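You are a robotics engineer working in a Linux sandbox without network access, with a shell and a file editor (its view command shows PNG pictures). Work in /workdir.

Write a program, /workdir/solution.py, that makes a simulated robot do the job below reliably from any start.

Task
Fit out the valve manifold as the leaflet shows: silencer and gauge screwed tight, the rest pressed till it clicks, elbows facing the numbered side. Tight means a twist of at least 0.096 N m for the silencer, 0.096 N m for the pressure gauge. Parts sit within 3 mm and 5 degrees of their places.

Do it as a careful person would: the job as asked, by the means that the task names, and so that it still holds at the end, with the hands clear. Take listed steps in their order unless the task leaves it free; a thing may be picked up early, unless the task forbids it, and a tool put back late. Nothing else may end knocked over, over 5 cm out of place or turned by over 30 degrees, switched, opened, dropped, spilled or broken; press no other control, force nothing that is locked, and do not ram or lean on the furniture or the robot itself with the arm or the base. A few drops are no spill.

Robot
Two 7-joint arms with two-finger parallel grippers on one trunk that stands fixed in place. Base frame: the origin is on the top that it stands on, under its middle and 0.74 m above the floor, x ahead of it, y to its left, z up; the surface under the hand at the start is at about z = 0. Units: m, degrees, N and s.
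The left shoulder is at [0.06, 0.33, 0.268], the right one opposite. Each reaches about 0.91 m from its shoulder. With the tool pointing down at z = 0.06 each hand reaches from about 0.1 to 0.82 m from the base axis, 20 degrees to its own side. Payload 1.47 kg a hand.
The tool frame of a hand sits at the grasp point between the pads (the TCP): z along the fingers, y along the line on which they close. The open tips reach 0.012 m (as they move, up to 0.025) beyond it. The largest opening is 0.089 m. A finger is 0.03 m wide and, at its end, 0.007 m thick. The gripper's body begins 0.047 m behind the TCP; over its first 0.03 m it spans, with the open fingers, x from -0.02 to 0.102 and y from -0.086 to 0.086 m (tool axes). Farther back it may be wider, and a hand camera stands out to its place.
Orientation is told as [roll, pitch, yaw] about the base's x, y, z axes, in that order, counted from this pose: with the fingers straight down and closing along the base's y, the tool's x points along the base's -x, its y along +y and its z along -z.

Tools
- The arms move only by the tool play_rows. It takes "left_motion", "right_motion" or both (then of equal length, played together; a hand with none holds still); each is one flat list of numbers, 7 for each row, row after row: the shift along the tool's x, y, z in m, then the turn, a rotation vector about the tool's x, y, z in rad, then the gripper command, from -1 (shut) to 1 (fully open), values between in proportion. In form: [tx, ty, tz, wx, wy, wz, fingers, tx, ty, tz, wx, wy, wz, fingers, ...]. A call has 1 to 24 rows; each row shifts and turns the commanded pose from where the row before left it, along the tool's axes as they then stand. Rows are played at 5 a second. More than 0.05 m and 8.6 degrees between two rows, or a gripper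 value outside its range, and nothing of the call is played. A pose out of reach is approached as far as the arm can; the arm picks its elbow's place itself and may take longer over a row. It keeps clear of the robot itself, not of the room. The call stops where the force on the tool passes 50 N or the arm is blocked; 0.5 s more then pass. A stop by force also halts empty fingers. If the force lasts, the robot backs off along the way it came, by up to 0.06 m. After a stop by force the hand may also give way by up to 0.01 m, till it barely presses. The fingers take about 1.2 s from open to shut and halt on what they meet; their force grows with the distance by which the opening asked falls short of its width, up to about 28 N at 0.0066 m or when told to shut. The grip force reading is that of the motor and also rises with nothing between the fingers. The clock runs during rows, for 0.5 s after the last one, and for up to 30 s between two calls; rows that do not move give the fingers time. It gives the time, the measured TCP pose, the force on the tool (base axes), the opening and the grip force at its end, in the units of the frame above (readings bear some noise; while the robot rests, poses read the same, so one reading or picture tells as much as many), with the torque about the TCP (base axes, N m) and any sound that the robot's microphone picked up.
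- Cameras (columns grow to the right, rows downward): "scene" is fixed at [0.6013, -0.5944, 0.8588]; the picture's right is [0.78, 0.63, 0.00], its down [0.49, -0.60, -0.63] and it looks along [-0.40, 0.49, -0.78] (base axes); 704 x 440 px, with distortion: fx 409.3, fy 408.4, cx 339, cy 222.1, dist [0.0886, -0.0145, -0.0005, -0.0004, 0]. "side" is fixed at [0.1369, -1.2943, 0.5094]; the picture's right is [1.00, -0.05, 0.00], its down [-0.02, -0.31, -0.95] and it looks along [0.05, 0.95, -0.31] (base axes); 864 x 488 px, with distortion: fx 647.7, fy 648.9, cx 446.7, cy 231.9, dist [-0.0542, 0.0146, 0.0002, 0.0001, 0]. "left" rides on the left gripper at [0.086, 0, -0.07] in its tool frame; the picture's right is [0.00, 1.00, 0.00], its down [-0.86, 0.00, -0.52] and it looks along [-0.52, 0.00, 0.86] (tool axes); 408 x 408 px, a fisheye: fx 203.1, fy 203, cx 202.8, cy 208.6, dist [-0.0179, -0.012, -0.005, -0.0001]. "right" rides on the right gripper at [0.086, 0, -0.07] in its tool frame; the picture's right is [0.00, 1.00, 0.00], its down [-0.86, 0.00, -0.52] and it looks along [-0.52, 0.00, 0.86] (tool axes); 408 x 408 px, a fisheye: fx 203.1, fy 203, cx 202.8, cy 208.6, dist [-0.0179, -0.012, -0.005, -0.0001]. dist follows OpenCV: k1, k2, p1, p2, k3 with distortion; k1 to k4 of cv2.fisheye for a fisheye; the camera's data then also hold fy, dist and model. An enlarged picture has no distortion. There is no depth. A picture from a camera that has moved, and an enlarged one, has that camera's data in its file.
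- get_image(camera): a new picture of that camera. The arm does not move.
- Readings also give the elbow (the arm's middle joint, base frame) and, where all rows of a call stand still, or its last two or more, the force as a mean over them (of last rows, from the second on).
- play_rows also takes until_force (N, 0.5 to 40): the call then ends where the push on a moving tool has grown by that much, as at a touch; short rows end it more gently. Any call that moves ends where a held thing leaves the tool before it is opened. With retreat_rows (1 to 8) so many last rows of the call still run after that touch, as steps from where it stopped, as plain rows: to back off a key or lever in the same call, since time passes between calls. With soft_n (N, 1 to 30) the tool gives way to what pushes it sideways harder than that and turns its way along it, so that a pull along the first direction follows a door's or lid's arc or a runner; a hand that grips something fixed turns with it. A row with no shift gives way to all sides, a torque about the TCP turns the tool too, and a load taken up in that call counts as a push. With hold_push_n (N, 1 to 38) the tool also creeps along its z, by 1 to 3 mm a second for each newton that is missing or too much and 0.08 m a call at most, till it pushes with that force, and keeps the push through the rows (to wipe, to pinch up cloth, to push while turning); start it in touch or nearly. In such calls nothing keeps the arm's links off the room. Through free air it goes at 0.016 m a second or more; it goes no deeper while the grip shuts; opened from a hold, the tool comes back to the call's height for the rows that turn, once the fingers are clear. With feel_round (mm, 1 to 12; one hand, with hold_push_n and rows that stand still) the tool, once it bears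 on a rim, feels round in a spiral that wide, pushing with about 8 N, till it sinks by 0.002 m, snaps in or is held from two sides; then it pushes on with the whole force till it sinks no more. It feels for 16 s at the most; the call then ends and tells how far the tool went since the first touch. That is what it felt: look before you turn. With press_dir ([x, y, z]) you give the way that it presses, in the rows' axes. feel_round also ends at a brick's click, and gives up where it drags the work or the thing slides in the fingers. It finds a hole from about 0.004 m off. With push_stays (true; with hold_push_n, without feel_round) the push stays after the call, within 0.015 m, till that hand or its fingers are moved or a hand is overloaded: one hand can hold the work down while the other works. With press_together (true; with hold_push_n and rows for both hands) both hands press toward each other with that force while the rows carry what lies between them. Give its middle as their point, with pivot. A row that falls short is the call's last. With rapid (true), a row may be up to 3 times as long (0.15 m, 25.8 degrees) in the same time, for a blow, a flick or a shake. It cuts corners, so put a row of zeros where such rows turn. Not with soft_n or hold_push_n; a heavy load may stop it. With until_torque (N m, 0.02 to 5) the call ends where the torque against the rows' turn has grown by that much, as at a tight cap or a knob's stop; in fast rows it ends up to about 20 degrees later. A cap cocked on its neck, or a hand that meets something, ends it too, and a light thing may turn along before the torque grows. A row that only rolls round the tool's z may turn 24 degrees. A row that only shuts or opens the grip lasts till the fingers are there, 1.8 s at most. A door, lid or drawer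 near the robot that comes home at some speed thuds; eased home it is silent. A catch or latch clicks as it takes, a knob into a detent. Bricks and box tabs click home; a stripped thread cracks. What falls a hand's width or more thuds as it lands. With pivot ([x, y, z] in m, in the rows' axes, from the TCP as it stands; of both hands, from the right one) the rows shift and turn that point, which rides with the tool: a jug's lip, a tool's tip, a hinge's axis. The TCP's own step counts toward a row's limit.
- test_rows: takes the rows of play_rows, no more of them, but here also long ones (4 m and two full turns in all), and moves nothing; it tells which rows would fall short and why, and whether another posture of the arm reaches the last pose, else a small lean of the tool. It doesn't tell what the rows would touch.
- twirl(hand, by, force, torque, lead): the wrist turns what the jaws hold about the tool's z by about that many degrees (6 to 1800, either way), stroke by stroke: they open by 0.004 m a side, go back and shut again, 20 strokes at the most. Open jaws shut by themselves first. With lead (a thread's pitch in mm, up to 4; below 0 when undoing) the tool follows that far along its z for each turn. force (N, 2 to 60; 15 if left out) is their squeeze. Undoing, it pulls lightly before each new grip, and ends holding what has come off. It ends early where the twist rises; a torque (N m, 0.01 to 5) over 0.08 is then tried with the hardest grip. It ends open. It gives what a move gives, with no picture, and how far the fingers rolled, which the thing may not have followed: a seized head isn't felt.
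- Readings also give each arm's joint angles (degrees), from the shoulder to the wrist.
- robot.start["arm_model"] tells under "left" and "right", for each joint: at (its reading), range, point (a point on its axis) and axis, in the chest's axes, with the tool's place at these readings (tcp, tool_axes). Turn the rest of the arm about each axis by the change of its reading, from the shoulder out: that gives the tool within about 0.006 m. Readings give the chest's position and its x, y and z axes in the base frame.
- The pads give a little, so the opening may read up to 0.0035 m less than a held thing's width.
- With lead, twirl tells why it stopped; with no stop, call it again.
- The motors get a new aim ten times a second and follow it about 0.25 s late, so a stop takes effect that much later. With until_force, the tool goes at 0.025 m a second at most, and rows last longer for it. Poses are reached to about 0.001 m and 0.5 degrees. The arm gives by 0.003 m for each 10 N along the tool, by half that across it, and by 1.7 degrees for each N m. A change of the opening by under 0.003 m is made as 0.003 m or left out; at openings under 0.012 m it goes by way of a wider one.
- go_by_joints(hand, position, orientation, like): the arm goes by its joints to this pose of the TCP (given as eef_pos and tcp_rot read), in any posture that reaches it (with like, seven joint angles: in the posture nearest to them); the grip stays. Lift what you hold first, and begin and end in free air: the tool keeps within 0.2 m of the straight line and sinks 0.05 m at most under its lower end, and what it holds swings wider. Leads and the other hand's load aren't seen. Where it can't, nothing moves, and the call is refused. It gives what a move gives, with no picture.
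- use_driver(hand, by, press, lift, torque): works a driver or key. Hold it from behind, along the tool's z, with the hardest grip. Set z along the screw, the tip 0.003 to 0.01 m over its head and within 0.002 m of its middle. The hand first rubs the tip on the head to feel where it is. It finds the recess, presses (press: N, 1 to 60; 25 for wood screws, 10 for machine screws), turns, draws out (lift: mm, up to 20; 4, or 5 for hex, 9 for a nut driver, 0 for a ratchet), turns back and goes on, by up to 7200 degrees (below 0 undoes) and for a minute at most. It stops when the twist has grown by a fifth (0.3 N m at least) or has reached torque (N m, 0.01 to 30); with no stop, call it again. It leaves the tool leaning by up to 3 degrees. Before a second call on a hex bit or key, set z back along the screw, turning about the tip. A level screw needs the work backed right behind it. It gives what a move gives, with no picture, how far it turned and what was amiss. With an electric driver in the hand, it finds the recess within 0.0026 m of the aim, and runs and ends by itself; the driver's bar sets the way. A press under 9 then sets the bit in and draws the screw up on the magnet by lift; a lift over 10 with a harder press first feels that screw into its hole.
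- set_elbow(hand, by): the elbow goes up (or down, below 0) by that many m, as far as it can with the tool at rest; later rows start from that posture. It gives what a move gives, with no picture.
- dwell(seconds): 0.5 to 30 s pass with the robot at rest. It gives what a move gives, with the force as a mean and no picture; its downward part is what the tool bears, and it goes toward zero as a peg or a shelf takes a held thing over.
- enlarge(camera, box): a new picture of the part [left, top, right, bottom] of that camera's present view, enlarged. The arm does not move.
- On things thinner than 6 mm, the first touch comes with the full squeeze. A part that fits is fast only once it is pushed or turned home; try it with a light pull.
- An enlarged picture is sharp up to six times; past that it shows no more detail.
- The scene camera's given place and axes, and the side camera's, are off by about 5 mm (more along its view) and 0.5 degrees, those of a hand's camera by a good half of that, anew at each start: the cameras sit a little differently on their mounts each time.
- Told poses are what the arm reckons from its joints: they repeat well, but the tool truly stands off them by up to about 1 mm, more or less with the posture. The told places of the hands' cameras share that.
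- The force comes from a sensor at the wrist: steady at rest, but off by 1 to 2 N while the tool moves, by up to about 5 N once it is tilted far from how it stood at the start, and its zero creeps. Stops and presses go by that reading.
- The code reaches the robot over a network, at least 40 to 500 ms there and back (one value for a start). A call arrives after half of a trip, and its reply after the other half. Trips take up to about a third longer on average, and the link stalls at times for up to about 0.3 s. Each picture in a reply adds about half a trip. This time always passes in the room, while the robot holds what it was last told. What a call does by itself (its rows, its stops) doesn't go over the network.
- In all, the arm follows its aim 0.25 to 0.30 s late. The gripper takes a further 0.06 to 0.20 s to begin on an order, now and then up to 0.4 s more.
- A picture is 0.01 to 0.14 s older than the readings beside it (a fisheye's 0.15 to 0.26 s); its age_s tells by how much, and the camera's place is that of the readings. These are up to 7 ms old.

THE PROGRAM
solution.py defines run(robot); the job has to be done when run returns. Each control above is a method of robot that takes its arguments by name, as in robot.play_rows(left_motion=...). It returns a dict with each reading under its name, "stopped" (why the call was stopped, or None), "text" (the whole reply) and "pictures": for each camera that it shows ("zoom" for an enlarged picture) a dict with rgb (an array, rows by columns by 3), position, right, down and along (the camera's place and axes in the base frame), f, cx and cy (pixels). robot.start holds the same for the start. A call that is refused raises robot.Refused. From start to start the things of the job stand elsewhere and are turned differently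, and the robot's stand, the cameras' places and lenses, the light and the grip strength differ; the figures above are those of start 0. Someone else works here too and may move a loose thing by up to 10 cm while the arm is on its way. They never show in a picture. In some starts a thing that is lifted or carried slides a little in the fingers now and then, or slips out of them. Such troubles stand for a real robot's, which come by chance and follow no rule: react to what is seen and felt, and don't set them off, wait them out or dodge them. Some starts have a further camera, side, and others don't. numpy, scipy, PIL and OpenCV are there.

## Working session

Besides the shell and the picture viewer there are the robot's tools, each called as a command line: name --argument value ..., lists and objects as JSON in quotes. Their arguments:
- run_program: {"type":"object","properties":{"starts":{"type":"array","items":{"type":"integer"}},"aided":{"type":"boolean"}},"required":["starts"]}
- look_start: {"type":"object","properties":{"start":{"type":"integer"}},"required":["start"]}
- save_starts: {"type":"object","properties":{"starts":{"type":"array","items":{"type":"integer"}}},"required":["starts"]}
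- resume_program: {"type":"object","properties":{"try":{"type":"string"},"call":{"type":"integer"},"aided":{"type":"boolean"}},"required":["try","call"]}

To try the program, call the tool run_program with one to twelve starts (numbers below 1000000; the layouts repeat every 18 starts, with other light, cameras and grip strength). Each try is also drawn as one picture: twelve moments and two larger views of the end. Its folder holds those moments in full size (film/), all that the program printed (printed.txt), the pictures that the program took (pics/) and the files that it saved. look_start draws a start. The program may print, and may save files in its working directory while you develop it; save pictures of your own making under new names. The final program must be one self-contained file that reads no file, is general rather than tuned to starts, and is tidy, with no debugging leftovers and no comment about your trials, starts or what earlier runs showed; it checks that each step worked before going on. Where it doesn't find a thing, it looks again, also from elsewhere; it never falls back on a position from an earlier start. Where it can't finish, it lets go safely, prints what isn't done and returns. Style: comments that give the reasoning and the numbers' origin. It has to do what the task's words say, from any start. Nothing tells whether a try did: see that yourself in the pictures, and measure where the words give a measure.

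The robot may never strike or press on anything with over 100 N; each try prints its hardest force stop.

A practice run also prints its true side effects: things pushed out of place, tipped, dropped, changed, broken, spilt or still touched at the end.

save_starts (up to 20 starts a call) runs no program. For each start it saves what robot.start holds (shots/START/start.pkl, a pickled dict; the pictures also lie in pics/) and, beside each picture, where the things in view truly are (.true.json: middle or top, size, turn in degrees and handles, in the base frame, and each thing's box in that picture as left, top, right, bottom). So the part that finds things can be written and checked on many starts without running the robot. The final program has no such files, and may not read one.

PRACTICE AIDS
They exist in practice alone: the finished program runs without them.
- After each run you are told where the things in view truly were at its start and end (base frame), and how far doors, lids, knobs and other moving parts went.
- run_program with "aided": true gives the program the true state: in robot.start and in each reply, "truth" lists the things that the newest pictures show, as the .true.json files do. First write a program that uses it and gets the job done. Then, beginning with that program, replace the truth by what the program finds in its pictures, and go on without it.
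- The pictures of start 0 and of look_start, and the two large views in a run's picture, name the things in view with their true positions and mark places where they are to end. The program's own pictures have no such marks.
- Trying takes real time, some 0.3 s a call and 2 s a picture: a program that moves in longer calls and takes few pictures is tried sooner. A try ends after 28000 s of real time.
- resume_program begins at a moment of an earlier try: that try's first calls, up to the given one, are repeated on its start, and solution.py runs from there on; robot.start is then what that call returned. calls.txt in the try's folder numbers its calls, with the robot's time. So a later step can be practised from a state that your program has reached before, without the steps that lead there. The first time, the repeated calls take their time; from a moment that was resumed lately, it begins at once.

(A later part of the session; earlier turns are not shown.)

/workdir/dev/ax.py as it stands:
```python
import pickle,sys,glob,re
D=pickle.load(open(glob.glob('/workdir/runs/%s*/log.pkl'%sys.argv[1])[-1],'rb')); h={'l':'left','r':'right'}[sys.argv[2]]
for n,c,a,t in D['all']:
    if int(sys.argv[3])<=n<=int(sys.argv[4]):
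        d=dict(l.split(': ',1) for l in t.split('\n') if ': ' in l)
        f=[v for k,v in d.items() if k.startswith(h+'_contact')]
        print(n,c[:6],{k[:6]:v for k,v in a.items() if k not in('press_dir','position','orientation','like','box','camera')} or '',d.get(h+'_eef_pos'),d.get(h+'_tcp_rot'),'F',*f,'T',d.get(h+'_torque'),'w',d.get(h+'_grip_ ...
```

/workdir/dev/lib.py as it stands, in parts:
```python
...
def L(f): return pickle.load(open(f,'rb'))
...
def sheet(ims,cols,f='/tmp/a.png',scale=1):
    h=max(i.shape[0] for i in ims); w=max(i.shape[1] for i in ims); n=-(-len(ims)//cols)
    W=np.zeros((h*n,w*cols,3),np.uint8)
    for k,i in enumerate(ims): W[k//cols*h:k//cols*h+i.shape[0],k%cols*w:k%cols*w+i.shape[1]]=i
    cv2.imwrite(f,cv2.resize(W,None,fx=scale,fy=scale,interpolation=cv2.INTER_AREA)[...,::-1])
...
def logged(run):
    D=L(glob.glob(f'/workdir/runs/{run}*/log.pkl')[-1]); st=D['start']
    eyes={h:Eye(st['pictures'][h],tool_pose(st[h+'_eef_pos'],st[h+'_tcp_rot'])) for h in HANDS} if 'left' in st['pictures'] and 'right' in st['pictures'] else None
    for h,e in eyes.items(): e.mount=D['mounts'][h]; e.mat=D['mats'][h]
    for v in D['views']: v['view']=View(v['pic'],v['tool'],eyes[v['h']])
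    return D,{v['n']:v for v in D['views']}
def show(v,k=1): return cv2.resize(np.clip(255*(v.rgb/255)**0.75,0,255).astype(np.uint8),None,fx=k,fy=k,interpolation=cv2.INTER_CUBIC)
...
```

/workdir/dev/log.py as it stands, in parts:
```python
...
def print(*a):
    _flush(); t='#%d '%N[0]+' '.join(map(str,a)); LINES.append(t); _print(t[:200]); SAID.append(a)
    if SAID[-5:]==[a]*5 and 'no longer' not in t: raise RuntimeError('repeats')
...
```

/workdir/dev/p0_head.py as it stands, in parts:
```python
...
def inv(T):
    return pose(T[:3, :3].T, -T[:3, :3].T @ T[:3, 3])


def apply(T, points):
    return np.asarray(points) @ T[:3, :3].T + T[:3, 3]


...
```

View /workdir/runs/033_start99/film.png

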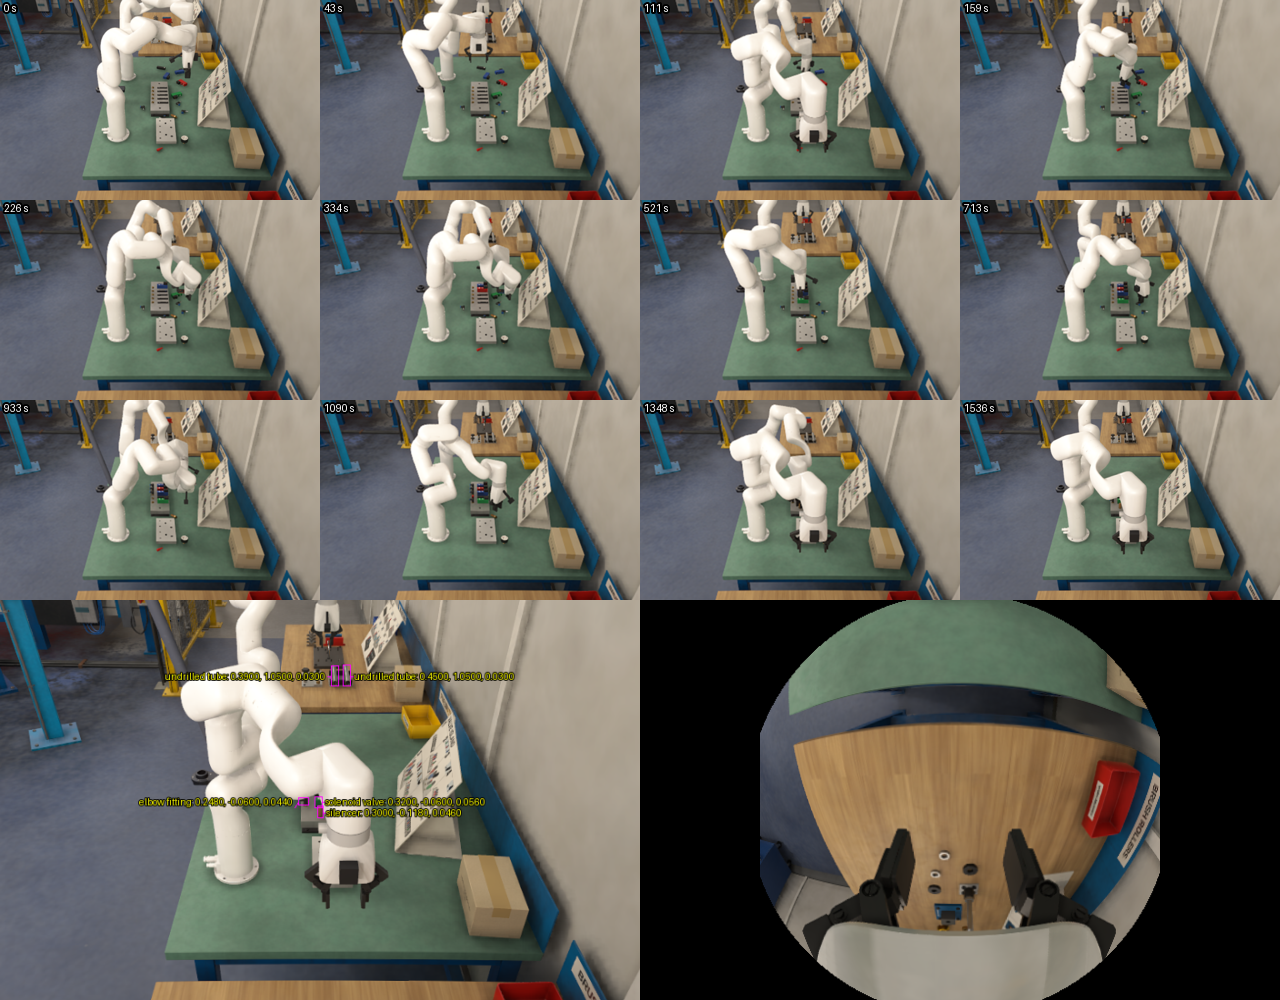

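```bash
cd /workdir/dev; python3 ax.py 033_start106 r 69 76 q; python3 - <<'E'
import pickle
D=pickle.load(open('/workdir/runs/033_start106/log.pkl','rb'))
for n,c,a,t in D['all']:
    if n in (73,): print(n,c,a,t,'\n')
E
python3 ax.py 033_start93 r 170 196 q;  python3 ax.py 033_start93 l 186 198 q
```

```text
69 enlarg  None None F T None w None   None
70 play_r  [0.3073, 0.1204, 0.0763] [-0.5, -0.5, 180.0] F [0.3, -0.4, -0.4] T [0.07, 0.07, 0.02] w 0.02   [24.4, 25.4, 38.7, 117.1, -21.5, 44.5, 76.0]
71 play_r {'hold_p': 8} [0.3068, 0.1204, 0.0717] [-0.4, 0.0, 179.9] F [-2.2, -2.6, 7.2] T [-0.09, -0.15, -0.08] w 0.02   [25.2, 25.7, 38.0, 117.4, -22.4, 43.7, 76.9]
72 play_r {'hold_p': 18, 'soft_n': 3} [0.3062, 0.1201, 0.0677] [-0.2, 0.8, 180.0] F [-0.9, -1.3, 17.1] T [-0.04, -0.03, 0.17] w 0.02   [26.1, 25.9, 37.2, 117.7, -23.5, 43.1, 77.9]
73 play_r {'hold_p': 24, 'soft_n': 3} [0.3063, 0.1201, 0.0649] [-0.2, 0.7, 179.8] F [-0.1, -0.2, -0.6] T [0.03, 0.01, -0.02] w 0.02 snap ['stopped in row 3 (right hand): the force on the tool passed its limit at 50 N (the reading'] [26.4, 26.1, 36.8, 117.8, -23.7, 42.7, 78.2]
74 play_r  [0.3063, 0.1201, 0.0648] [-0.2, 0.7, 179.8] F [0.2, -0.2, -0.5] T [0.04, 0.03, 0.01] w 0.0324   [26.4, 26.1, 36.8, 117.8, -23.7, 42.7, 78.2]
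75 play_r  [0.3049, 0.1194, 0.1248] [-0.3, 0.7, 179.8] F [0.2, -0.2, -0.6] T [0.03, 0.03, 0.0] w 0.0324   [23.5, 19.0, 40.7, 116.2, -16.8, 49.9, 73.6]
76 play_r  [0.3823, -0.702, 0.2919] [0.3, 0.1, -95.0] F [0.3, -0.6, -0.1] T [0.1, 0.04, 0.01] w 0.0324   [-51.4, 2.4, 2.3, 103.6, 0.2, 73.8, -134.2]
73 play_rows {'hold_push_n': 24, 'press_dir': [-0.01396218033914527, 0.0034903111605188593, 0.9998964322609515], 'soft_n': 3} t: 177.5
left_eef_pos: [0.3351, 0.7352, 0.2996]
left_tcp_rot: [0.2, 0.0, 89.9]
left_contact_force: [0.0, -0.1, -0.6]
left_mean force: [0.15, -0.05, -0.38]
left_torque: [0.0, 0.0, -0.01]
left_grip_width: 0.0887
left_grasp_force: 0.0
left_joint angles: [-59.4, 2.1, 3.7, 102.7, -0.3, 75.3, -145.7]
left_elbow: [0.095, 0.3819, 0.5591]
right_eef_pos: [0.3063, 0.1201, 0.0649]
right_tcp_rot: [-0.2, 0.7, 179.8]
right_contact_force: [-0.1, -0.2, -0.6]
right_mean force: [-1.03, -2.14, 18.34]
right_torque: [0.03, 0.01, -0.02]
right_grip_width: 0.02
right_grasp_force: 25.7
right_joint angles: [26.4, 26.1, 36.8, 117.8, -23.7, 42.7, 78.2]
right_elbow: [0.1951, -0.2281, 0.513]
right joints allow a turn about the tool's z of: [110.0, -280.0]
chest position: [-0.0001, 0.0002, 0.268]
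chest axes: [[1.0, 0.0, 0.0], [0.0, 1.0, 0.0], [0.0, 0.0, 1.0]]
heard: snap
stops so far: 1, the hardest at 50 N
stopped in row 3 (right hand): the force on the tool passed its limit at 50 N (the readings are from after the stop); the commanded pose is now the measured one 

170 enlarg  None None F T None w None   None
171 play_r  [0.1672, 0.1525, 0.0781] [0.4, -0.8, 135.1] F [-0.3, -0.3, 0.3] T [0.04, -0.03, -0.01] w 0.084   [60.6, 17.6, 17.1, 122.1, -6.4, 41.1, 126.6]
172 play_r  [0.1667, 0.1536, 0.0448] [0.5, -0.7, 135.2] F [-0.5, -0.2, 0.2] T [0.03, -0.07, -0.01] w 0.084   [61.5, 22.0, 16.0, 122.6, -8.5, 36.5, 128.1]
173 play_r  [0.1659, 0.1531, 0.0436] [0.3, -1.3, 135.2] F [0.0, -0.2, 0.2] T [0.03, 0.02, -0.02] w 0.084   [61.2, 21.9, 16.2, 123.2, -8.2, 35.5, 127.7]
174 play_r  [0.1671, 0.1532, 0.0434] [0.4, -0.8, 135.1] F [-0.3, -0.2, -0.1] T [0.03, -0.05, -0.01] w 0.084   [61.4, 22.1, 15.9, 122.8, -8.6, 36.2, 128.0]
175 play_r {'until_': 4} [0.1662, 0.1521, 0.0186] [0.4, -1.2, 135.6] F [-0.5, -0.1, 0.0] T [0.01, -0.06, -0.02] w 0.084   [61.9, 25.2, 15.2, 123.4, -9.7, 32.4, 128.2]
176 play_r  [0.1664, 0.1522, 0.0191] [0.4, -1.2, 135.6] F [-0.1, -1.2, 2.1] T [0.0, -0.05, -0.03] w 0.072   [61.8, 25.1, 15.2, 123.4, -9.7, 32.4, 128.2]
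177 play_r  [0.1669, 0.1514, 0.0788] [0.4, -1.2, 135.6] F [-0.4, -0.7, -1.0] T [0.09, -0.05, -0.02] w 0.072   [60.2, 17.2, 17.3, 122.7, -5.9, 40.7, 125.6]
178 play_r  [0.4212, 0.3196, 0.0898] [-0.4, -44.7, 90.2] F [0.1, 0.4, -0.4] T [-0.08, 0.02, 0.02] w 0.072   [35.0, 50.2, 31.4, 90.4, 27.4, 8.7, 112.7]
179 play_r  [0.4195, 0.32, 0.0905] [0.0, -45.1, 90.0] F [0.2, 0.7, -0.3] T [-0.13, 0.03, 0.03] w 0.072   [34.5, 50.3, 32.2, 90.7, 27.7, 8.4, 112.2]
180 go_by_ {'hand': 'left'} [0.4198, 0.3199, 0.0906] [0.0, -45.1, 90.0] F [0.3, 0.7, -0.2] T [-0.14, 0.04, 0.03] w 0.072   [34.5, 50.3, 32.2, 90.7, 27.6, 8.4, 112.2]
181 play_r  [0.4198, 0.32, 0.0907] [0.0, -45.1, 90.0] F [-0.1, 0.8, -0.3] T [-0.13, 0.0, -0.01] w 0.072   [34.5, 50.3, 32.2, 90.7, 27.7, 8.4, 112.2]
182 play_r  [0.4198, 0.3201, 0.0907] [0.0, -45.1, 90.0] F [0.0, 0.5, -0.5] T [-0.09, 0.01, 0.0] w 0.072   [34.5, 50.3, 32.2, 90.7, 27.6, 8.4, 112.2]
183 enlarg  None None F T None w None   None
184 play_r  [0.4198, 0.3201, 0.0907] [0.0, -45.1, 90.0] F [0.1, 0.8, -0.4] T [-0.13, 0.02, 0.01] w 0.072   [34.5, 50.3, 32.2, 90.7, 27.7, 8.4, 112.2]
185 play_r  [0.4196, 0.3202, 0.0908] [-0.1, -45.1, 90.0] F [0.4, 0.7, -0.3] T [-0.14, 0.05, 0.04] w 0.072   [34.6, 50.3, 32.2, 90.6, 27.6, 8.4, 112.2]
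186 play_r  [0.4198, 0.32, 0.0907] [0.0, -45.1, 90.0] F [0.0, 0.7, -0.1] T [-0.15, 0.01, 0.0] w 0.072   [34.5, 50.3, 32.2, 90.7, 27.7, 8.4, 112.2]
187 play_r  [0.4198, 0.32, 0.0907] [0.0, -45.1, 90.0] F [0.0, 0.8, -0.3] T [-0.14, 0.01, 0.01] w 0.072   [34.5, 50.3, 32.2, 90.7, 27.7, 8.4, 112.2]
188 play_r {'until_': 4} [0.4198, 0.32, 0.0907] [0.0, -45.1, 90.0] F [0.0, 0.8, -0.1] T [-0.16, 0.01, 0.0] w 0.072   [34.5, 50.3, 32.2, 90.7, 27.7, 8.4, 112.2]
189 play_r  [0.4199, 0.32, 0.0908] [0.2, -45.4, 90.0] F [0.1, 0.0, -0.6] T [0.06, 0.1, 0.11] w 0.072   [34.1, 50.5, 32.7, 90.6, 27.7, 8.5, 111.8]
190 play_r  [0.4197, 0.3201, 0.0907] [0.2, -45.3, 90.0] F [0.2, 0.6, 0.7] T [-0.12, 0.02, 0.02] w 0.0888   [34.2, 50.5, 32.6, 90.6, 27.7, 8.5, 111.9]
191 play_r  [0.4193, 0.2772, 0.1323] [0.1, -45.3, 90.0] F [0.1, 0.6, 0.4] T [-0.09, 0.02, 0.0] w 0.0888   [26.0, 40.8, 37.5, 101.1, 31.0, 9.6, 109.2]
192 play_r  [0.4171, -0.5449, 0.2729] [7.0, 10.0, -114.3] F [0.1, -0.6, -0.2] T [0.08, 0.02, -0.02] w 0.0888   [-127.5, 58.4, 116.8, 124.2, -44.3, 80.4, -60.5]
193 play_r  [0.3323, -0.7346, 0.3017] [0.1, 0.0, -90.1] F [-0.6, 0.1, 0.0] T [-0.02, -0.08, -0.02] w 0.0888   [-124.8, 57.6, 108.7, 98.5, -54.5, 100.8, -107.2]
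195 play_r  [0.3325, -0.7344, 0.3017] [0.1, 0.0, -90.1] F [-0.4, -0.1, -0.1] T [0.01, -0.05, -0.02] w 0.0888   [-124.8, 57.6, 108.7, 98.5, -54.5, 100.8, -107.2]
196 go_by_ {'hand': 'right'} [0.3348, -0.7353, 0.3004] [0.2, 0.1, -89.9] F [-0.1, 0.0, 0.3] T [-0.02, -0.01, -0.02] w 0.0888   [-58.8, 2.0, 2.9, 102.8, 0.1, 75.2, -146.0]
186 play_r  [0.4074, 0.3578, 0.1169] [45.1, 0.2, -179.8] F [0.6, 0.3, 0.0] T [-0.03, 0.07, -0.09] w 0.0496   [-42.4, 3.4, 14.8, 138.8, 41.7, 68.5, -53.9]
187 play_r  [0.4074, 0.3586, 0.1162] [44.7, 0.0, 179.8] F [0.5, 0.3, 0.4] T [0.02, 0.07, -0.08] w 0.0496   [-42.3, 3.6, 14.8, 138.6, 41.0, 68.4, -53.7]
188 play_r {'until_': 4} [0.4068, 0.3407, 0.0981] [44.7, -0.1, -179.8] F [0.7, 0.3, -0.2] T [-0.05, 0.07, -0.09] w 0.0496   [-40.7, 4.8, 16.0, 141.0, 43.7, 64.3, -54.5]
189 play_r  [0.4072, 0.3401, 0.0983] [44.9, 0.1, -179.9] F [0.5, 0.9, -0.1] T [-0.19, -0.03, -0.18] w 0.02   [-40.7, 4.9, 16.1, 140.9, 43.9, 64.4, -54.8]
190 play_r  [0.407, 0.3401, 0.0981] [44.7, -0.1, -179.8] F [0.3, 0.5, 0.1] T [-0.03, 0.05, -0.06] w 0.02   [-40.6, 4.8, 16.1, 141.0, 43.8, 64.2, -54.4]
191 play_r  [0.407, 0.3399, 0.098] [44.7, -0.1, -179.8] F [0.2, 0.6, 0.3] T [-0.02, 0.04, -0.05] w 0.02   [-40.6, 4.8, 16.1, 141.0, 43.8, 64.2, -54.4]
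192 play_r  [0.407, 0.34, 0.098] [44.7, -0.1, -179.8] F [0.1, 0.4, 0.1] T [-0.03, 0.03, -0.04] w 0.02   [-40.6, 4.8, 16.1, 141.0, 43.8, 64.2, -54.4]
193 play_r  [0.407, 0.3401, 0.098] [44.7, -0.1, -179.8] F [0.1, 0.4, 0.2] T [-0.01, 0.02, -0.03] w 0.02   [-40.6, 4.8, 16.1, 141.0, 43.8, 64.2, -54.4]
195 play_r  [0.4067, 0.3824, 0.1407] [44.7, -0.1, -179.8] F [0.4, -0.4, -0.5] T [0.1, 0.07, -0.07] w 0.02   [-43.7, 2.2, 12.5, 135.4, 38.4, 73.6, -52.5]
196 go_by_ {'hand': 'right'} [0.4069, 0.3828, 0.1407] [44.7, -0.1, -179.8] F [0.4, 0.0, -0.6] T [0.05, 0.06, -0.07] w 0.02   [-43.6, 2.2, 12.4, 135.3, 38.4, 73.6, -52.5]
197 play_r  [0.4004, 0.3803, 0.0935] [0.4, -0.2, -180.0] F [0.5, 0.2, -1.5] T [-0.03, 0.08, -0.02] w 0.02   [-34.6, -11.4, 26.9, 152.7, 9.0, 38.1, -15.3]
198 play_r  [0.3996, 0.3796, 0.0583] [-0.2, 0.0, -180.0] F [0.9, 0.3, -0.5] T [-0.05, 0.15, -0.01] w 0.02   [-35.7, -4.9, 28.2, 154.6, 4.2, 29.8, -11.2]
```

```bash
cd /workdir/dev; python3 - <<'E'
exec(open('lib.py').read())
D,V=logged('033_start99')
print([(n,v['who']) for n,v in V.items() if n>430])
sheet([show(V[n]['view']) for n in V if n in (434,471,512,542)]+[show(V[n]['view']) for n in V if 440<n<469][:8],4)
E
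```

```text
[(434, 'look'), (448, 'survey'), (450, 'survey'), (452, 'survey'), (454, 'survey'), (459, 'survey'), (462, 'survey'), (465, 'survey'), (468, 'survey'), (471, 'look'), (487, 'look'), (500, 'hand_over'), (512, 'aim'), (527, 'look'), (529, 'look'), (531, 'look'), (534, 'look'), (542, 'aim')]
```

View /tmp/a.png

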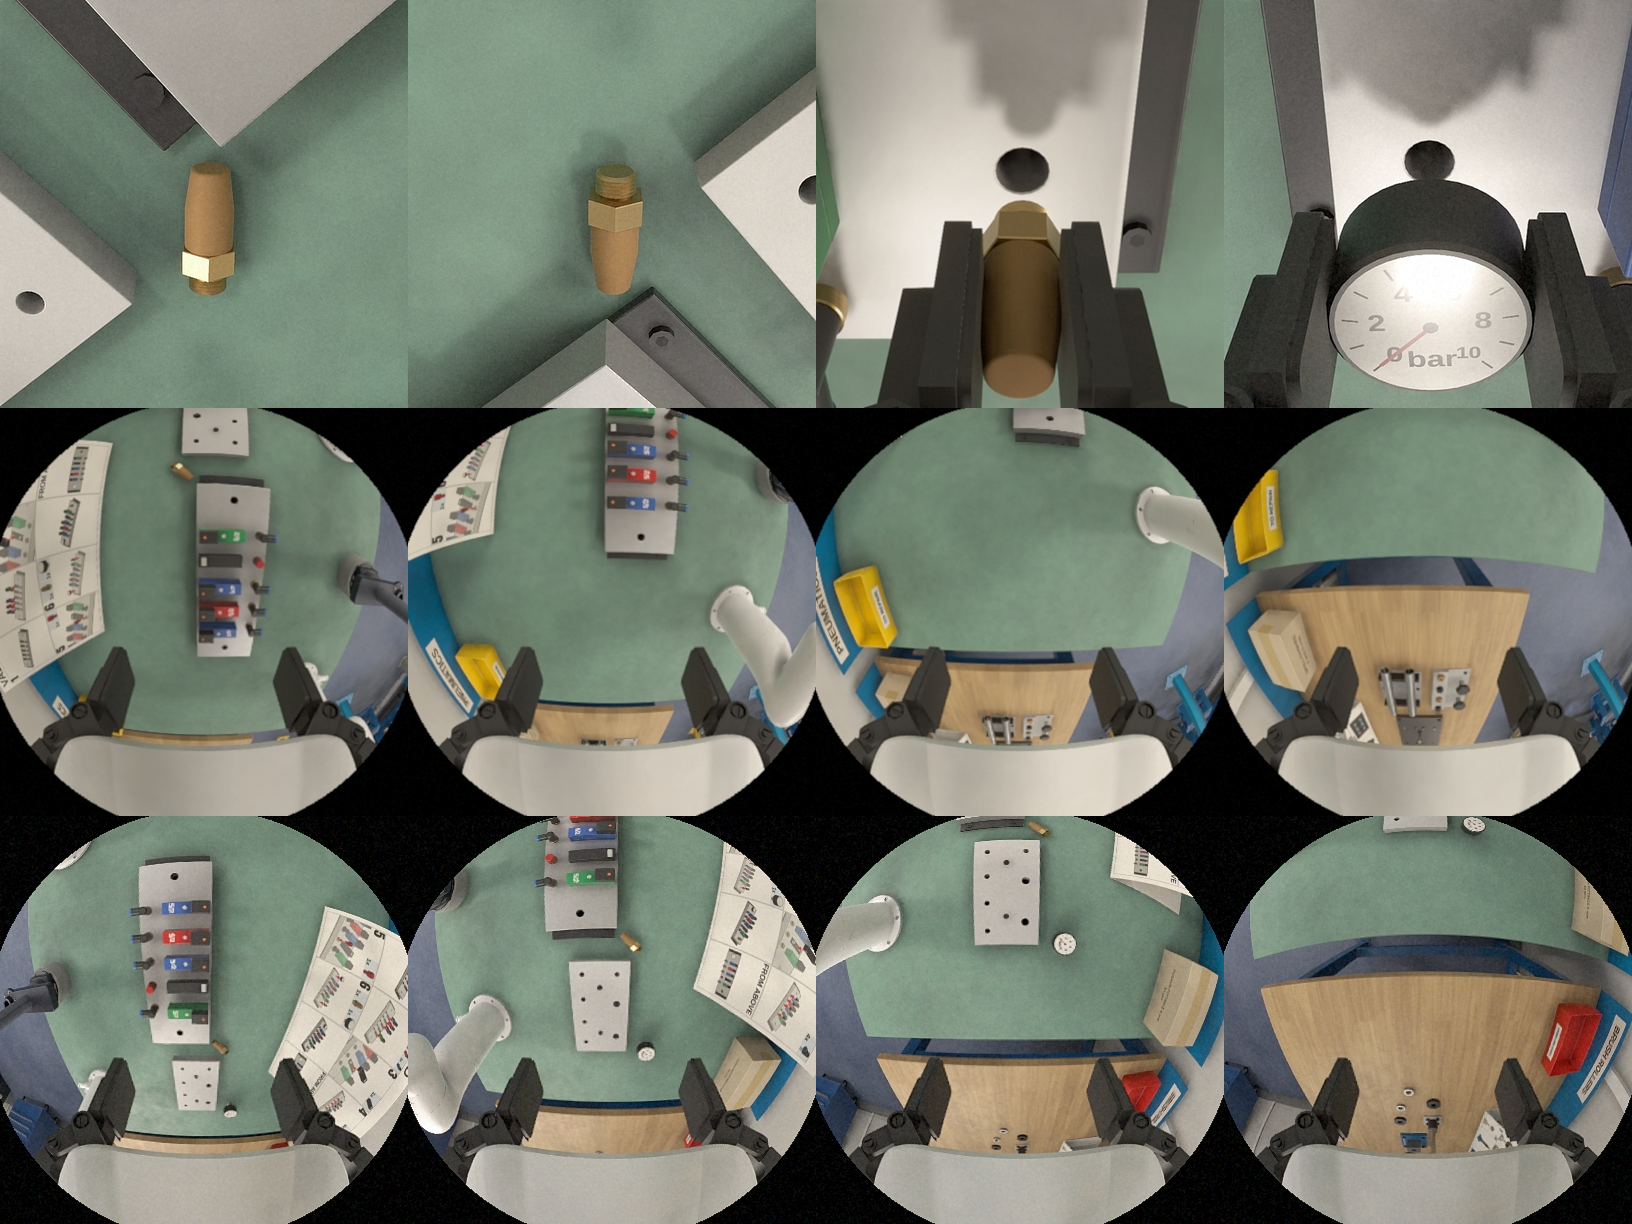

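```bash
cd /workdir; for s in 95 96; do echo == $s; cat runs/033_start$s/trace.txt | cut -c1-520; done
```

```text
== 95
#29 SURVEY red0.7 gre0.7 blu0.7 gau0.5 sil0.9 sto0.8 elb0.5 elb0.6 blu0.7 bla0.7 gau0.1 elb0.6 elb0.4 #34 look l blu 113.1,458.4,9.8 0.82 w46.1/46.2 ASIDE #50 look l blu 261.3,500.9,9.6 0.76 w72.0/72.0 [#56 the held thing left the tool]
#56 blue valve at station 1: the blue valve is no longer in the left hand
#79 SURVEY gre0.7 gau0.6 sto0.8 sil0.8 elb0.5 red0.7 blu0.7 blu0.7 bla0.7 elb0.6 elb0.4 elb0.6 #84 look l blu 387.8,474.5,9.6 0.75 [#92 the held thing left the tool]
#92 blue valve at station 1: the blue valve is no longer in the left hand
#123 SURVEY red0.7 blu0.6 gre0.6 sto0.8 sil0.9 elb0.6 elb0.5 blu0.7 bla0.6 gau0.5 elb0.5 elb0.5 #128 look l blu 386.8,475.0,9.6 0.75 w72.0/72.0 pass 0.81 -0.5,-1.0,-1.6 2d held 0.79 -1.7,0.2,-1.1 1d #156 seat -0.9,0.5 8:4.6 18:2.3 [#160 snap] 24:-1.5 ok r t=397
#166 look r red 173.3,297.4,9.9 0.46
#172 red valve at station 2: the red valve is no longer in the right hand
#197 SURVEY red0.7 gre0.7 blu0.6 gau0.5 sil0.9 sto0.7 elb0.5 elb0.5 bla0.6 gau0.1 elb0.4 elb0.5 #202 look r red 242.0,332.6,9.6 0.66 [#203 row 3 (row 3: the arm would meet the robot's body; short by 0.014 m and 1.0 degrees)] [#204 row 1 (row 1: the arm would meet the robot's body; short by 0.014 m and 1.0 degrees)] [#205 row 1 (row 1: the arm would meet the robot's body; short by 0.013 m and 1.0 degrees)] [#206 row 1 (row 1: the arm would meet the robot's body; short by 0.013 m and 1.0 degrees)]
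#206 red valve at station 2: the right hand does not get to [0.23 0.33 0.08]
[#208 row 1 (row 1: the arm would meet the other arm; short by 0.029 m and 0.0 degrees)] #232 SURVEY red0.6 gre0.7 gau0.6 sto0.8 sil0.9 elb0.5 blu0.7 bla0.5 elb0.5 elb0.5 elb0.5 #237 look r red 241.4,331.5,9.7 0.79 w72.0/72.6 ASIDE #257 look l red 319.6,340.4,9.6 0.75 w72.0/72.0 pass 0.83 -1.0,-0.5,-1.1 1d held 0.83 -2.3,0.2,-2.7 2d #289 seat -1.2,0.5 8:5.0 18:2.8 [#295 snap] 24:-0.7 ok r t=733
#301 look r blu 125.5,187.0,9.8 0.78 w72.0/72.0 ASIDE #320 look l blu 320.8,299.1,9.6 0.75 w72.0/72.0 pass 0.87 -0.7,-0.8,-0.9 2d held 0.78 -1.9,0.2,-0.5 1d #345 seat -1.0,0.6 8:4.6 18:2.2 [#350 snap] 24:-1.0 ok r t=858
#358 look l gre 422.8,191.1,9.6 0.79 w72.0/72.1 ASIDE [#366 the held thing left the tool thud]
#366 green valve at station 5: the green valve is no longer in the left hand
#396 SURVEY gau0.5 sil0.9 sto0.7 elb0.5 elb0.5 gre0.7 sto0.4 bla0.6 bla0.3 elb0.5 elb0.5 #400 look r gre 473.6,238.0,9.8 0.60 w46.1/46.2 ASIDE #419 look l gre 460.5,261.3,9.7 0.77 w72.0/72.0 pass 0.90 -1.4,-0.5,-1.1 4d held 0.76 -2.0,0.2,-1.0 2d #444 seat -1.3,0.5 8:3.9 18:1.6 [#450 snap] 24:-1.8 ok r t=1094
#462 look l bla None
#462 blanking plate at station 4: the blanking plate is not where it was
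#486 SURVEY gau0.5 sil0.9 sto0.8 elb0.5 elb0.5 sto0.4 bla0.6 bla0.3 elb0.5 elb0.5 #498 look l bla None #504 look r bla 228.6,417.3,8.9 0.59 w20.0/20.0 ASIDE #526 look l bla 318.9,420.5,8.9 0.71 w20.0/20.0 [#534 the held thing left the tool thud]
#534 blanking plate at station 4: the blanking plate is no longer in the left hand
#563 SURVEY gau0.6 sil0.9 sto0.8 sto0.4 bla0.2 bla0.5 gau0.1 elb0.5 elb0.6 elb0.6 elb0.5 #571 look l bla None #573 look l bla 387.5,264.3,9.8 0.44 w72.0/72.0 pass 0.97 -0.9,0.0,-2.2 3d held 0.79 -1.1,0.1,-2.5 2d #602 seat -1.5,0.3 8:0.5 [#607 snap] 18:-0.7 ok r t=1484
#616 look l elb 239.1,-254.3,7.1 0.49 w8.0/8.0 pass 0.60 0.2,0.3,0.3 0d held 0.68 -0.0,0.1,-2.0 0d #640 seat -0.7,0.7 8:1.9 18:1.6 [#644 snap] 24:0.1 ok r t=1577
#654 look l elb 182.1,-144.6,7.0 0.52 w8.0/8.0 pass 0.60 0.4,0.3,-1.2 1d held 0.68 0.0,0.2,-1.7 0d #677 seat -1.0,0.7 8:1.7 18:1.7 [#681 snap] 24:0.4 ok r t=1671
#686 look r elb 193.8,-1.3,7.0 0.47 w8.0/8.0 pass 0.33 0.1,-1.6,-1.0 5d held 0.69 -0.9,0.1,-0.8 1d #711 seat -0.5,0.5 8:1.2 18:1.2 [#716 snap] 24:0.7 ok l t=1745
#722 look r elb 442.6,-236.4,7.0 0.52 w8.0/8.0 pass 0.77 0.4,0.5,-0.9 1d held 0.70 -1.0,0.0,-1.4 1d #750 seat -0.5,0.0 8:1.8 18:1.6 [#756 snap] 24:0.5 ok l t=1829
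#761 look l sto 397.2,49.6,7.4 0.78 w13.6/14.8 ASIDE #774 look l sto 441.6,80.2,7.4 0.76 w8.0/8.0 pass 0.78 -0.6,0.4,-0.7 1d held 0.73 0.2,-0.0,0.0 0d #797 seat -0.7,0.0 8:14.0 10F:1.6 18:1.0 [#804 snap] 24:-1.7 ok r t=1937
#809 look r sil 397.7,-16.0,9.7 0.64 w19.5/18.5 pass 0.82 -0.0,1.5,-0.8 2d held 0.87 -0.7,-0.1,-0.6 1d #830 seat -0.8,0.3 8:4.5 3:4.5 [#838 the twist at the wrist rose to the torque asked for 1058.0] ok l t=2072
#845 look r gau 359.1,-179.0,19.8 0.57 w40.0/40.0 held 0.58 -3.5,-0.2,-3.3 3d #852 seat -1.0,0.1 8:3.7 3:3.7 [#861 499.0] [#862 the twist at the wrist rose to the torque asked for 572.0] ok r t=2240
#869 All parts are fitted.
#869 cpu 334
== 96
#29 SURVEY red0.8 blu0.8 blu0.6 bla0.5 elb0.5 elb0.5 elb0.5 gre0.6 gau0.6 sil0.6 sto0.8 elb0.5 #34 look l blu 466.8,25.3,9.6 0.71
#41 blue valve at station 1: the blue valve is no longer in the left hand
#72 SURVEY red0.7 blu0.8 blu0.8 sto0.8 elb0.5 elb0.6 elb0.7 gre0.6 bla0.5 gau0.6 sil0.6 elb0.5 #76 look l blu 478.3,104.0,9.6 0.75 w71.9/72.0 pass 0.84 -0.9,-0.9,-1.3 2d held 0.75 -0.1,0.1,-0.3 1d #98 seat -0.1,-0.4 8:5.3 18:2.7 [#102 snap] 24:-0.8 ok r t=247
#108 look r red 250.7,276.1,9.8 0.73 [#114 the held thing left the tool]
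#114 red valve at station 2: the red valve is no longer in the right hand
#140 SURVEY red0.8 blu0.5 elb0.5 gre0.6 bla0.5 gau0.6 sto0.5 sil0.6 elb0.5 elb0.5 elb0.5 #145 look r red 250.0,273.8,9.8 0.67 w71.9/72.0 pass 0.84 -1.3,-0.9,-0.3 2d held 0.92 -2.8,0.1,-2.9 5d #167 seat -0.5,-1.3 8:6.3 10F:3.1 18:2.3 [#174 snap] 24:-1.4 ok l t=438
#180 look l blu 386.2,94.7,9.8 0.55 w71.9/72.1 ASIDE [#186 the held thing left the tool]
#186 blue valve at station 3: the blue valve is no longer in the left hand
#213 SURVEY blu0.7 bla0.5 bla0.3 elb0.5 elb0.5 sto0.2 gre0.6 gau0.6 sil0.6 sto0.8 elb0.5 elb0.5 #218 look l blu 429.5,7.5,9.7 0.67 w45.9/46.2 ASIDE #231 look l blu 439.7,0.3,9.6 0.72 w72.5/72.0 pass 0.87 0.2,0.0,-1.3 1d held 0.79 -0.8,-0.0,-0.1 1d #252 seat 0.4,-0.7 8:5.1 18:2.3 [#258 snap] 24:-1.3 ok r t=629
#266 look l gre 410.6,424.3,9.7 0.71 w71.9/72.0 pass 0.82 -0.5,-0.8,-1.7 1d [#287 the held thing left the tool]
#287 green valve at station 5: the green valve is no longer in the right hand
#314 SURVEY gre0.8 bla0.3 sto0.8 elb0.5 elb0.6 elb0.5 bla0.5 gau0.6 sil0.6 elb0.2 elb0.5 #319 look l gre 456.2,98.3,9.6 0.70 w71.9/72.0 pass 0.81 0.3,0.4,-1.6 2d held 0.77 -0.3,0.0,-1.3 1d #350 seat 0.2,-0.7 8:4.3 18:2.2 [#355 snap] 24:-1.7 ok r t=842
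#364 look r bla None
#364 blanking plate at station 4: the blanking plate is not where it was
#393 SURVEY bla0.3 elb0.6 sto0.4 elb0.3 bla0.5 elb0.5 gau0.6 sil0.6 elb0.5 sto0.9 elb0.5 #400 look r bla None #404 look l bla 428.6,302.8,8.9 0.57 w20.1/20.0 held 0.79 -1.2,-0.0,-1.7 1d #413 seat -0.7,0.7 8:0.2 [#418 snap] 18:-1.0 ok l t=993
#424 look l elb 110.6,-215.3,7.0 0.61 w41.8/42.0 ASIDE #442 look r elb 121.1,121.2,7.1 0.50 w8.1/8.0 pass 0.79 -0.1,0.1,2.5 1d held 0.80 -0.4,0.0,-1.1 1d #467 seat -0.6,-1.1 8:10.8 10F:1.7 18:1.4 [#474 snap] 24:0.3 ok l t=1119
#480 look r elb 498.7,-126.9,7.0 0.58 w28.8/28.8 ASIDE #496 look r elb 459.9,-78.8,7.0 0.55 w8.1/8.0 pass 0.33 -0.2,-0.4,0.6 0d held 0.65 -1.8,-0.2,-0.3 0d #518 seat -0.8,-0.9 8:1.4 18:1.3 [#524 snap] 24:0.3 ok l t=1223
#531 look r elb 365.8,-567.4,7.1 0.45 w8.1/8.0 pass 0.77 0.1,-0.3,0.8 1d held 0.78 -0.6,0.0,-1.1 1d #553 seat -0.8,-1.5 8:13.9 10F:1.4 18:1.2 [#560 snap] 24:0.2 ok l t=1300
#567 look r elb 421.9,-164.9,7.0 0.57 w28.8/28.8 ASIDE #582 look r elb 440.5,-160.8,7.0 0.53 w8.1/8.0 pass 0.78 -0.0,0.2,2.2 0d held 0.79 -1.3,-0.0,-1.7 0d #608 seat -0.6,-1.3 8:1.9 18:1.7 [#614 snap] 24:0.8 ok l t=1417
#622 look r sto 453.6,-267.1,7.4 0.78 w13.9/14.8 ASIDE [#628 the held thing left the tool]
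#628 stopper in port 4: the stopper is no longer in the right hand
#651 SURVEY sto0.8 gau0.6 sil0.6 #656 look l sto 404.4,-262.6,7.4 0.77 w8.1/8.0 pass 0.77 -0.8,0.7,-0.1 1d [#680 the held thing left the tool thud]
#680 stopper in port 4: the stopper is no longer in the right hand
#710 SURVEY sto0.7 gau0.6 sil0.6 #713 look r sto 400.5,-22.6,7.4 0.81 w34.1/34.0 ASIDE #728 look r sto 439.9,-18.8,7.4 0.76 w7.7/8.0 [#735 the held thing left the tool]
#735 stopper in port 4: the stopper is no longer in the right hand
#760 SURVEY sto0.6 sto0.2 gau0.6 sil0.7 #764 look l sto 338.9,135.4,7.4 0.82 w34.1/34.0 ASIDE #779 look l sto 341.9,199.2,7.4 0.76 w7.7/8.0 pass 0.81 -0.7,0.3,-0.4 1d held 0.76 0.6,0.0,-0.6 1d #803 seat 0.1,-0.8 8:3.2 18:2.4 [#809 snap] 24:-1.9 ok r t=1842
#814 look r sil 246.4,-482.0,9.7 0.82 w16.1/16.0 ASIDE #827 look r sil 460.3,-481.5,9.7 0.67 w19.5/18.5 pass 0.86 -0.6,0.7,0.7 2d held 0.83 -1.4,0.0,-0.3 1d #851 seat -0.6,-0.9 8:5.0 3:5.0 [#858 the twist at the wrist rose to the torque asked for 1073.0] ok l t=2010
#865 look r gau 240.7,-421.6,19.7 0.64 w40.0/39.6 ASIDE #879 look r gau 465.0,-419.7,19.7 0.53 w40.0/40.0 held 0.64 -1.9,-0.1,-0.9 2d #887 seat 0.2,-0.2 8:4.4 3:4.4 [#895 990.0] [#896 the twist at the wrist rose to the torque asked for 84.0] ok r t=2178
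#903 All parts are fitted.
#903 cpu 264
```

```bash
cd /workdir; for s in 94 100 103; do echo == $s; grep -B1 -A1 -E "^#[0-9]+ [a-z ]+ (at|in) [a-z -]+[0-9a-z]*:" runs/033_start$s/trace.txt | cut -c1-520; done; cd dev; python3 ax.py 033_start106 l 79 88; python3 ax.py 033_start93 l 505 512
```

```text
== 94
#85 look r red 427.2,-29.5,9.6 0.71
#91 red valve at station 2: the red valve is no longer in the right hand
#113 SURVEY red0.8 blu0.7 gre0.8 bla0.6 sto0.8 gau0.7 gau0.2 elb0.6 sil0.8 elb0.5 elb0.6 elb0.6 #118 look l red 472.9,25.6,9.6 0.71 w72.0/72.0 pass 0.95 -0.1,-0.6,-2.2 2d held 0.91 0.1,-0.0,-0.4 1d #139 seat 0.4,-1.3 8:4.4 18:2.2 [#145 snap] 24:-1.2 ok r t=384
== 100
#296 look l elb 129.3,-242.5,7.1 0.50
#302 elbow in port 3: the elbow is no longer in the left hand
#328 SURVEY elb0.4 sto0.7 sil0.6 gau0.2 elb0.2 elb0.2 gau0.5 gau0.1 elb0.4 elb0.5 #330 look r elb 494.2,-263.2,7.0 0.46 w7.9/8.0 pass 0.77 0.3,0.7,-0.4 1d held 0.75 -0.3,-0.2,-0.5 1d #353 seat -0.4,-1.0 8:13.8 10F:1.2 18:1.0 [#359 snap] 24:0.4 ok l t=871
== 103
#26 SURVEY blu0.7 red0.7 blu0.7 sil0.9 sto0.8 elb0.6 elb0.6 gre0.7 bla0.7 gau0.6 elb0.5 elb0.5 #31 look r blu 198.4,310.2,9.7 0.77 [#32 row 16 (row 16: the arm would meet the robot's body; short by 0.009 m and 0.0 degrees)] [#33 row 1 (row 1: the arm would meet the robot's body; short by 0.031 m and 0.0 degrees)] [#34 row 1 (row 1: the arm would meet the robot's body; short by 0.031 m and 0.0 degrees)] [#35 row 1 (row 1: the arm would meet the robot's body; short by 0.032 m and 0.0 degrees)]
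#35 blue valve at station 1: the right hand does not get to [0.2  0.32 0.08]
[#37 row 2 (row 2: the arm would meet the other arm; short by 0.014 m and 0.0 degrees)] #61 SURVEY blu0.6 red0.8 gre0.7 blu0.7 sil0.8 sto0.8 elb0.6 bla0.6 elb0.5 gau0.6 elb0.5 elb0.5 #65 look r blu 172.4,203.9,9.6 0.72 w72.1/72.0 pass 0.81 -0.4,-0.2,-0.7 1d held 0.73 -1.2,-0.1,-1.5 0d #94 seat -0.9,-0.1 8:5.8 18:2.3 [#100 snap] 24:-1.3 ok l t=260
--
#233 look l bla 152.2,514.3,8.8 0.77 w74.8/74.9 ASIDE [#240 the held thing left the tool]
#240 blanking plate at station 4: the blanking plate is no longer in the left hand
#263 SURVEY sil0.8 elb0.4 sto0.8 elb0.5 elb0.6 sto0.4 bla0.6 gau0.2 gau0.6 elb0.5 elb0.5 #267 look l bla 247.8,520.5,8.8 0.70 w20.1/20.0 held 0.78 -2.1,-0.0,-1.2 0d #277 seat -0.9,0.6 8:0.2 [#281 snap] 18:-1.1 ok l t=678
--
#385 look l elb 186.7,-214.9,7.0 0.54 w8.2/8.0 [#393 the held thing left the tool]
#393 elbow in port 3: the elbow is no longer in the left hand
#422 SURVEY sil0.8 sto0.8 elb0.6 sto0.3 elb0.3 elb0.3 elb0.2 gau0.5 elb0.5 #428 look l elb 175.4,-201.6,7.0 0.55 w8.2/8.0 pass 0.72 0.2,0.5,0.4 1d held 0.71 0.3,-0.1,-1.2 1d #454 seat -0.3,-0.2 8:1.1 18:1.0 [#460 snap] 24:0.1 ok r t=1151
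--
#554 look r sil 444.9,-157.4,9.6 0.69 w19.7/16.8 ASIDE #569 look r sil 440.1,-140.8,9.7 0.69 w19.7/18.5 pass 0.86 -0.4,-1.7,1.4 29d held 0.54 -9.6,0.4,1.1 17d
#592 silencer in the right-hand hole: the silencer sits askew in the fingers
#626 SURVEY sil0.7 gau0.1 gau0.5 #628 look r sil 160.3,-122.4,21.9 0.55 w16.0/16.0 held 0.97 -0.8,-0.1,0.1 0d #635 seat 0.3,-0.1 8:3.6 3:3.6 [#644 1060.0] [#645 the twist at the wrist rose to the torque asked for 10.0] ok r t=1662
79 enlarg  None None F T None w None   
80 play_r  [0.2841, 0.4815, 0.0786] [0.3, -0.8, 163.5] F [-0.3, 0.0, -0.2] T [-0.01, -0.04, -0.01] w 0.0835   
81 play_r  [0.2823, 0.4819, 0.0441] [0.5, -1.1, 163.5] F [0.0, 0.2, -0.5] T [-0.02, 0.0, 0.0] w 0.0835   
82 play_r {'until_': 4} [0.2822, 0.4813, 0.0184] [0.5, -1.1, 163.5] F [-0.3, -0.2, -0.4] T [0.02, -0.04, 0.0] w 0.0835   
83 play_r  [0.2823, 0.4817, 0.0191] [0.3, -1.0, 163.5] F [0.0, 1.5, 2.1] T [0.06, -0.01, -0.02] w 0.072   
84 play_r  [0.2836, 0.4809, 0.0792] [0.5, -1.1, 163.5] F [0.0, -0.1, -1.2] T [0.0, 0.0, -0.01] w 0.072   
85 play_r  [0.4715, 0.0573, 0.087] [10.9, -39.8, -104.2] F [-0.2, 0.0, -0.4] T [-0.02, -0.01, 0.03] w 0.0616  ['stopped in row 16 (left hand): the held thing left the tool; the commanded pose is now the'] 
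86 play_r  [0.4716, 0.0574, 0.087] [10.9, -39.8, -104.2] F [-0.2, -0.1, -0.5] T [-0.02, -0.01, 0.03] w 0.0697   
87 play_r  [0.469, 0.0972, 0.1317] [10.9, -39.7, -104.2] F [-0.3, -0.2, -0.5] T [-0.02, -0.02, 0.02] w 0.0697   
88 play_r  [0.3774, 0.7014, 0.2897] [-2.4, 2.9, 98.6] F [-0.1, -0.3, -0.3] T [0.04, -0.03, 0.0] w 0.0697   
505 play_r  [0.3004, 0.3633, 0.1082] [44.9, -0.1, 179.7] F [0.2, 1.1, 0.2] T [-0.09, 0.01, -0.08] w 0.0163   
506 play_r  [0.3004, 0.3631, 0.1082] [44.8, -0.1, 179.6] F [0.3, 0.5, 0.2] T [-0.04, 0.05, -0.08] w 0.016   
507 play_r  [0.3005, 0.363, 0.1081] [44.8, -0.1, 179.6] F [0.4, 0.3, 0.1] T [-0.03, 0.05, -0.09] w 0.016   
508 play_r  [0.3005, 0.363, 0.1081] [44.8, -0.1, 179.6] F [0.3, 0.2, 0.1] T [-0.02, 0.05, -0.09] w 0.016   
509 play_r  [0.3005, 0.3629, 0.1082] [44.8, -0.1, 179.6] F [0.3, 0.5, 0.1] T [-0.04, 0.05, -0.09] w 0.016   
510 go_by_ {'hand': 'right'} [0.3004, 0.363, 0.1081] [44.8, -0.1, 179.6] F [0.4, 0.4, 0.1] T [-0.03, 0.05, -0.09] w 0.016   
511 play_r  [0.2569, 0.3099, 0.1301] [39.1, -7.9, 176.8] F [0.2, 0.0, 0.0] T [-0.01, 0.05, -0.07] w 0.0056  ['stopped in row 4 (left hand): the held thing left the tool; the commanded pose is now the '] 
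512 play_r  [0.257, 0.3098, 0.1301] [39.2, -7.9, 176.7] F [0.2, 0.0, 0.0] T [-0.01, 0.05, -0.08] w 0.0136   
```

```bash
cd /workdir/dev; cat > t_slip.py <<'E'
exec(open('lib.py').read())
import re
np.set_printoptions(suppress=True,linewidth=150,precision=3)
for f in sorted(glob.glob('/workdir/runs/03[2-9]*/log.pkl')):
    D=L(f); M=[v['manifold'] for v in D['views'] if v['manifold'] is not None][0]
    for n,c,a,t in D['all']:
        if 'left the tool' in t:
            row=re.search(r'row (\d+) \((\w+) hand',t); h=row[2]
            p=np.array(eval(re.search(h+r'_eef_pos: (.*)',t)[1]))
            prev=[tt for nn,cc,aa,tt in D['all'] if nn<n and h+'_eef_pos' in tt][-1]
            q=np.array(eval(re.search(h+r'_eef_pos: (.*)',prev)[1]))
            print(f.split('/')[3],n,h,'row',row[1],'from',q,'at',p,'in manifold frame',apply(inv(M),p),'moved %.2f'%np.linalg.norm(p-q))
E
python3 t_slip.py; grep -l "left the tool" ../runs/*/trace.txt | wc -l; ls ../runs/*/trace.txt | wc -l; grep -c "left the tool" ../runs/*/trace.txt | grep -v ":0"
```

```text
032_start92 162 left row 14 from [0.416 0.102 0.085] at [0.427 0.101 0.085] in manifold frame [0.128 0.171 0.053] moved 0.01
032_start92 196 left row 13 from [0.411 0.113 0.084] at [0.421 0.115 0.084] in manifold frame [0.122 0.186 0.053] moved 0.01
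032_start92 368 left row 13 from [0.319 0.342 0.093] at [ 0.321 -0.092  0.131] in manifold frame [ 0.022 -0.022  0.099] moved 0.44
032_start98 306 right row 3 from [ 0.439 -0.179  0.026] at [ 0.439 -0.179  0.086] in manifold frame [ 0.139 -0.11   0.055] moved 0.06
032_start98 451 right row 8 from [0.46  0.115 0.108] at [0.411 0.094 0.16 ] in manifold frame [0.111 0.163 0.128] moved 0.07
033_start103 240 left row 16 from [0.165 0.527 0.079] at [0.241 0.509 0.081] in manifold frame [-0.059  0.479  0.049] moved 0.08
033_start103 393 left row 6 from [ 0.163 -0.216  0.087] at [ 0.203 -0.211  0.087] in manifold frame [-0.097 -0.241  0.055] moved 0.04
033_start106 85 left row 16 from [0.284 0.481 0.079] at [0.471 0.057 0.087] in manifold frame [0.172 0.027 0.055] moved 0.46
033_start106 238 right row 13 from [ 0.472 -0.021  0.097] at [ 0.199 -0.149  0.097] in manifold frame [-0.1   -0.179  0.065] moved 0.30
033_start93 511 left row 4 from [0.3   0.363 0.108] at [0.257 0.31  0.13 ] in manifold frame [-0.044  0.329  0.098] moved 0.07
033_start95 56 left row 16 from [0.262 0.489 0.079] at [0.397 0.238 0.13 ] in manifold frame [0.097 0.208 0.098] moved 0.29
033_start95 92 left row 4 from [0.378 0.478 0.019] at [0.376 0.477 0.078] in manifold frame [0.076 0.447 0.046] moved 0.06
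033_start95 366 left row 9 from [0.423 0.191 0.079] at [0.44  0.239 0.13 ] in manifold frame [0.14  0.209 0.098] moved 0.07
033_start95 534 left row 9 from [0.303 0.421 0.092] at [0.382 0.16  0.131] in manifold frame [0.081 0.13  0.099] moved 0.28
033_start96 114 right row 4 from [0.245 0.268 0.019] at [0.244 0.268 0.08 ] in manifold frame [-0.056  0.336  0.048] moved 0.06
033_start96 186 left row 12 from [0.386 0.095 0.078] at [0.461 0.08  0.079] in manifold frame [0.161 0.148 0.048] moved 0.08
033_start96 287 right row 5 from [ 0.472 -0.02   0.098] at [ 0.468 -0.018  0.13 ] in manifold frame [0.168 0.05  0.099] moved 0.03
033_start96 628 right row 8 from [ 0.453 -0.267  0.086] at [ 0.456 -0.265  0.086] in manifold frame [ 0.156 -0.196  0.055] moved 0.00
033_start96 680 right row 9 from [ 0.46  -0.046  0.108] at [ 0.394 -0.039  0.161] in manifold frame [0.094 0.03  0.129] moved 0.08
033_start96 735 right row 9 from [ 0.458 -0.019  0.087] at [0.436 0.134 0.087] in manifold frame [0.136 0.203 0.056] moved 0.15
11
29
../runs/021_start72/trace.txt:3
../runs/024_start83/trace.txt:2
../runs/024_start87/trace.txt:7
../runs/028_start105/trace.txt:1
../runs/032_start92/trace.txt:3
../runs/032_start98/trace.txt:2
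../runs/033_start103/trace.txt:2
../runs/033_start106/trace.txt:2
../runs/033_start93/trace.txt:1
../runs/033_start95/trace.txt:4
../runs/033_start96/trace.txt:6
```

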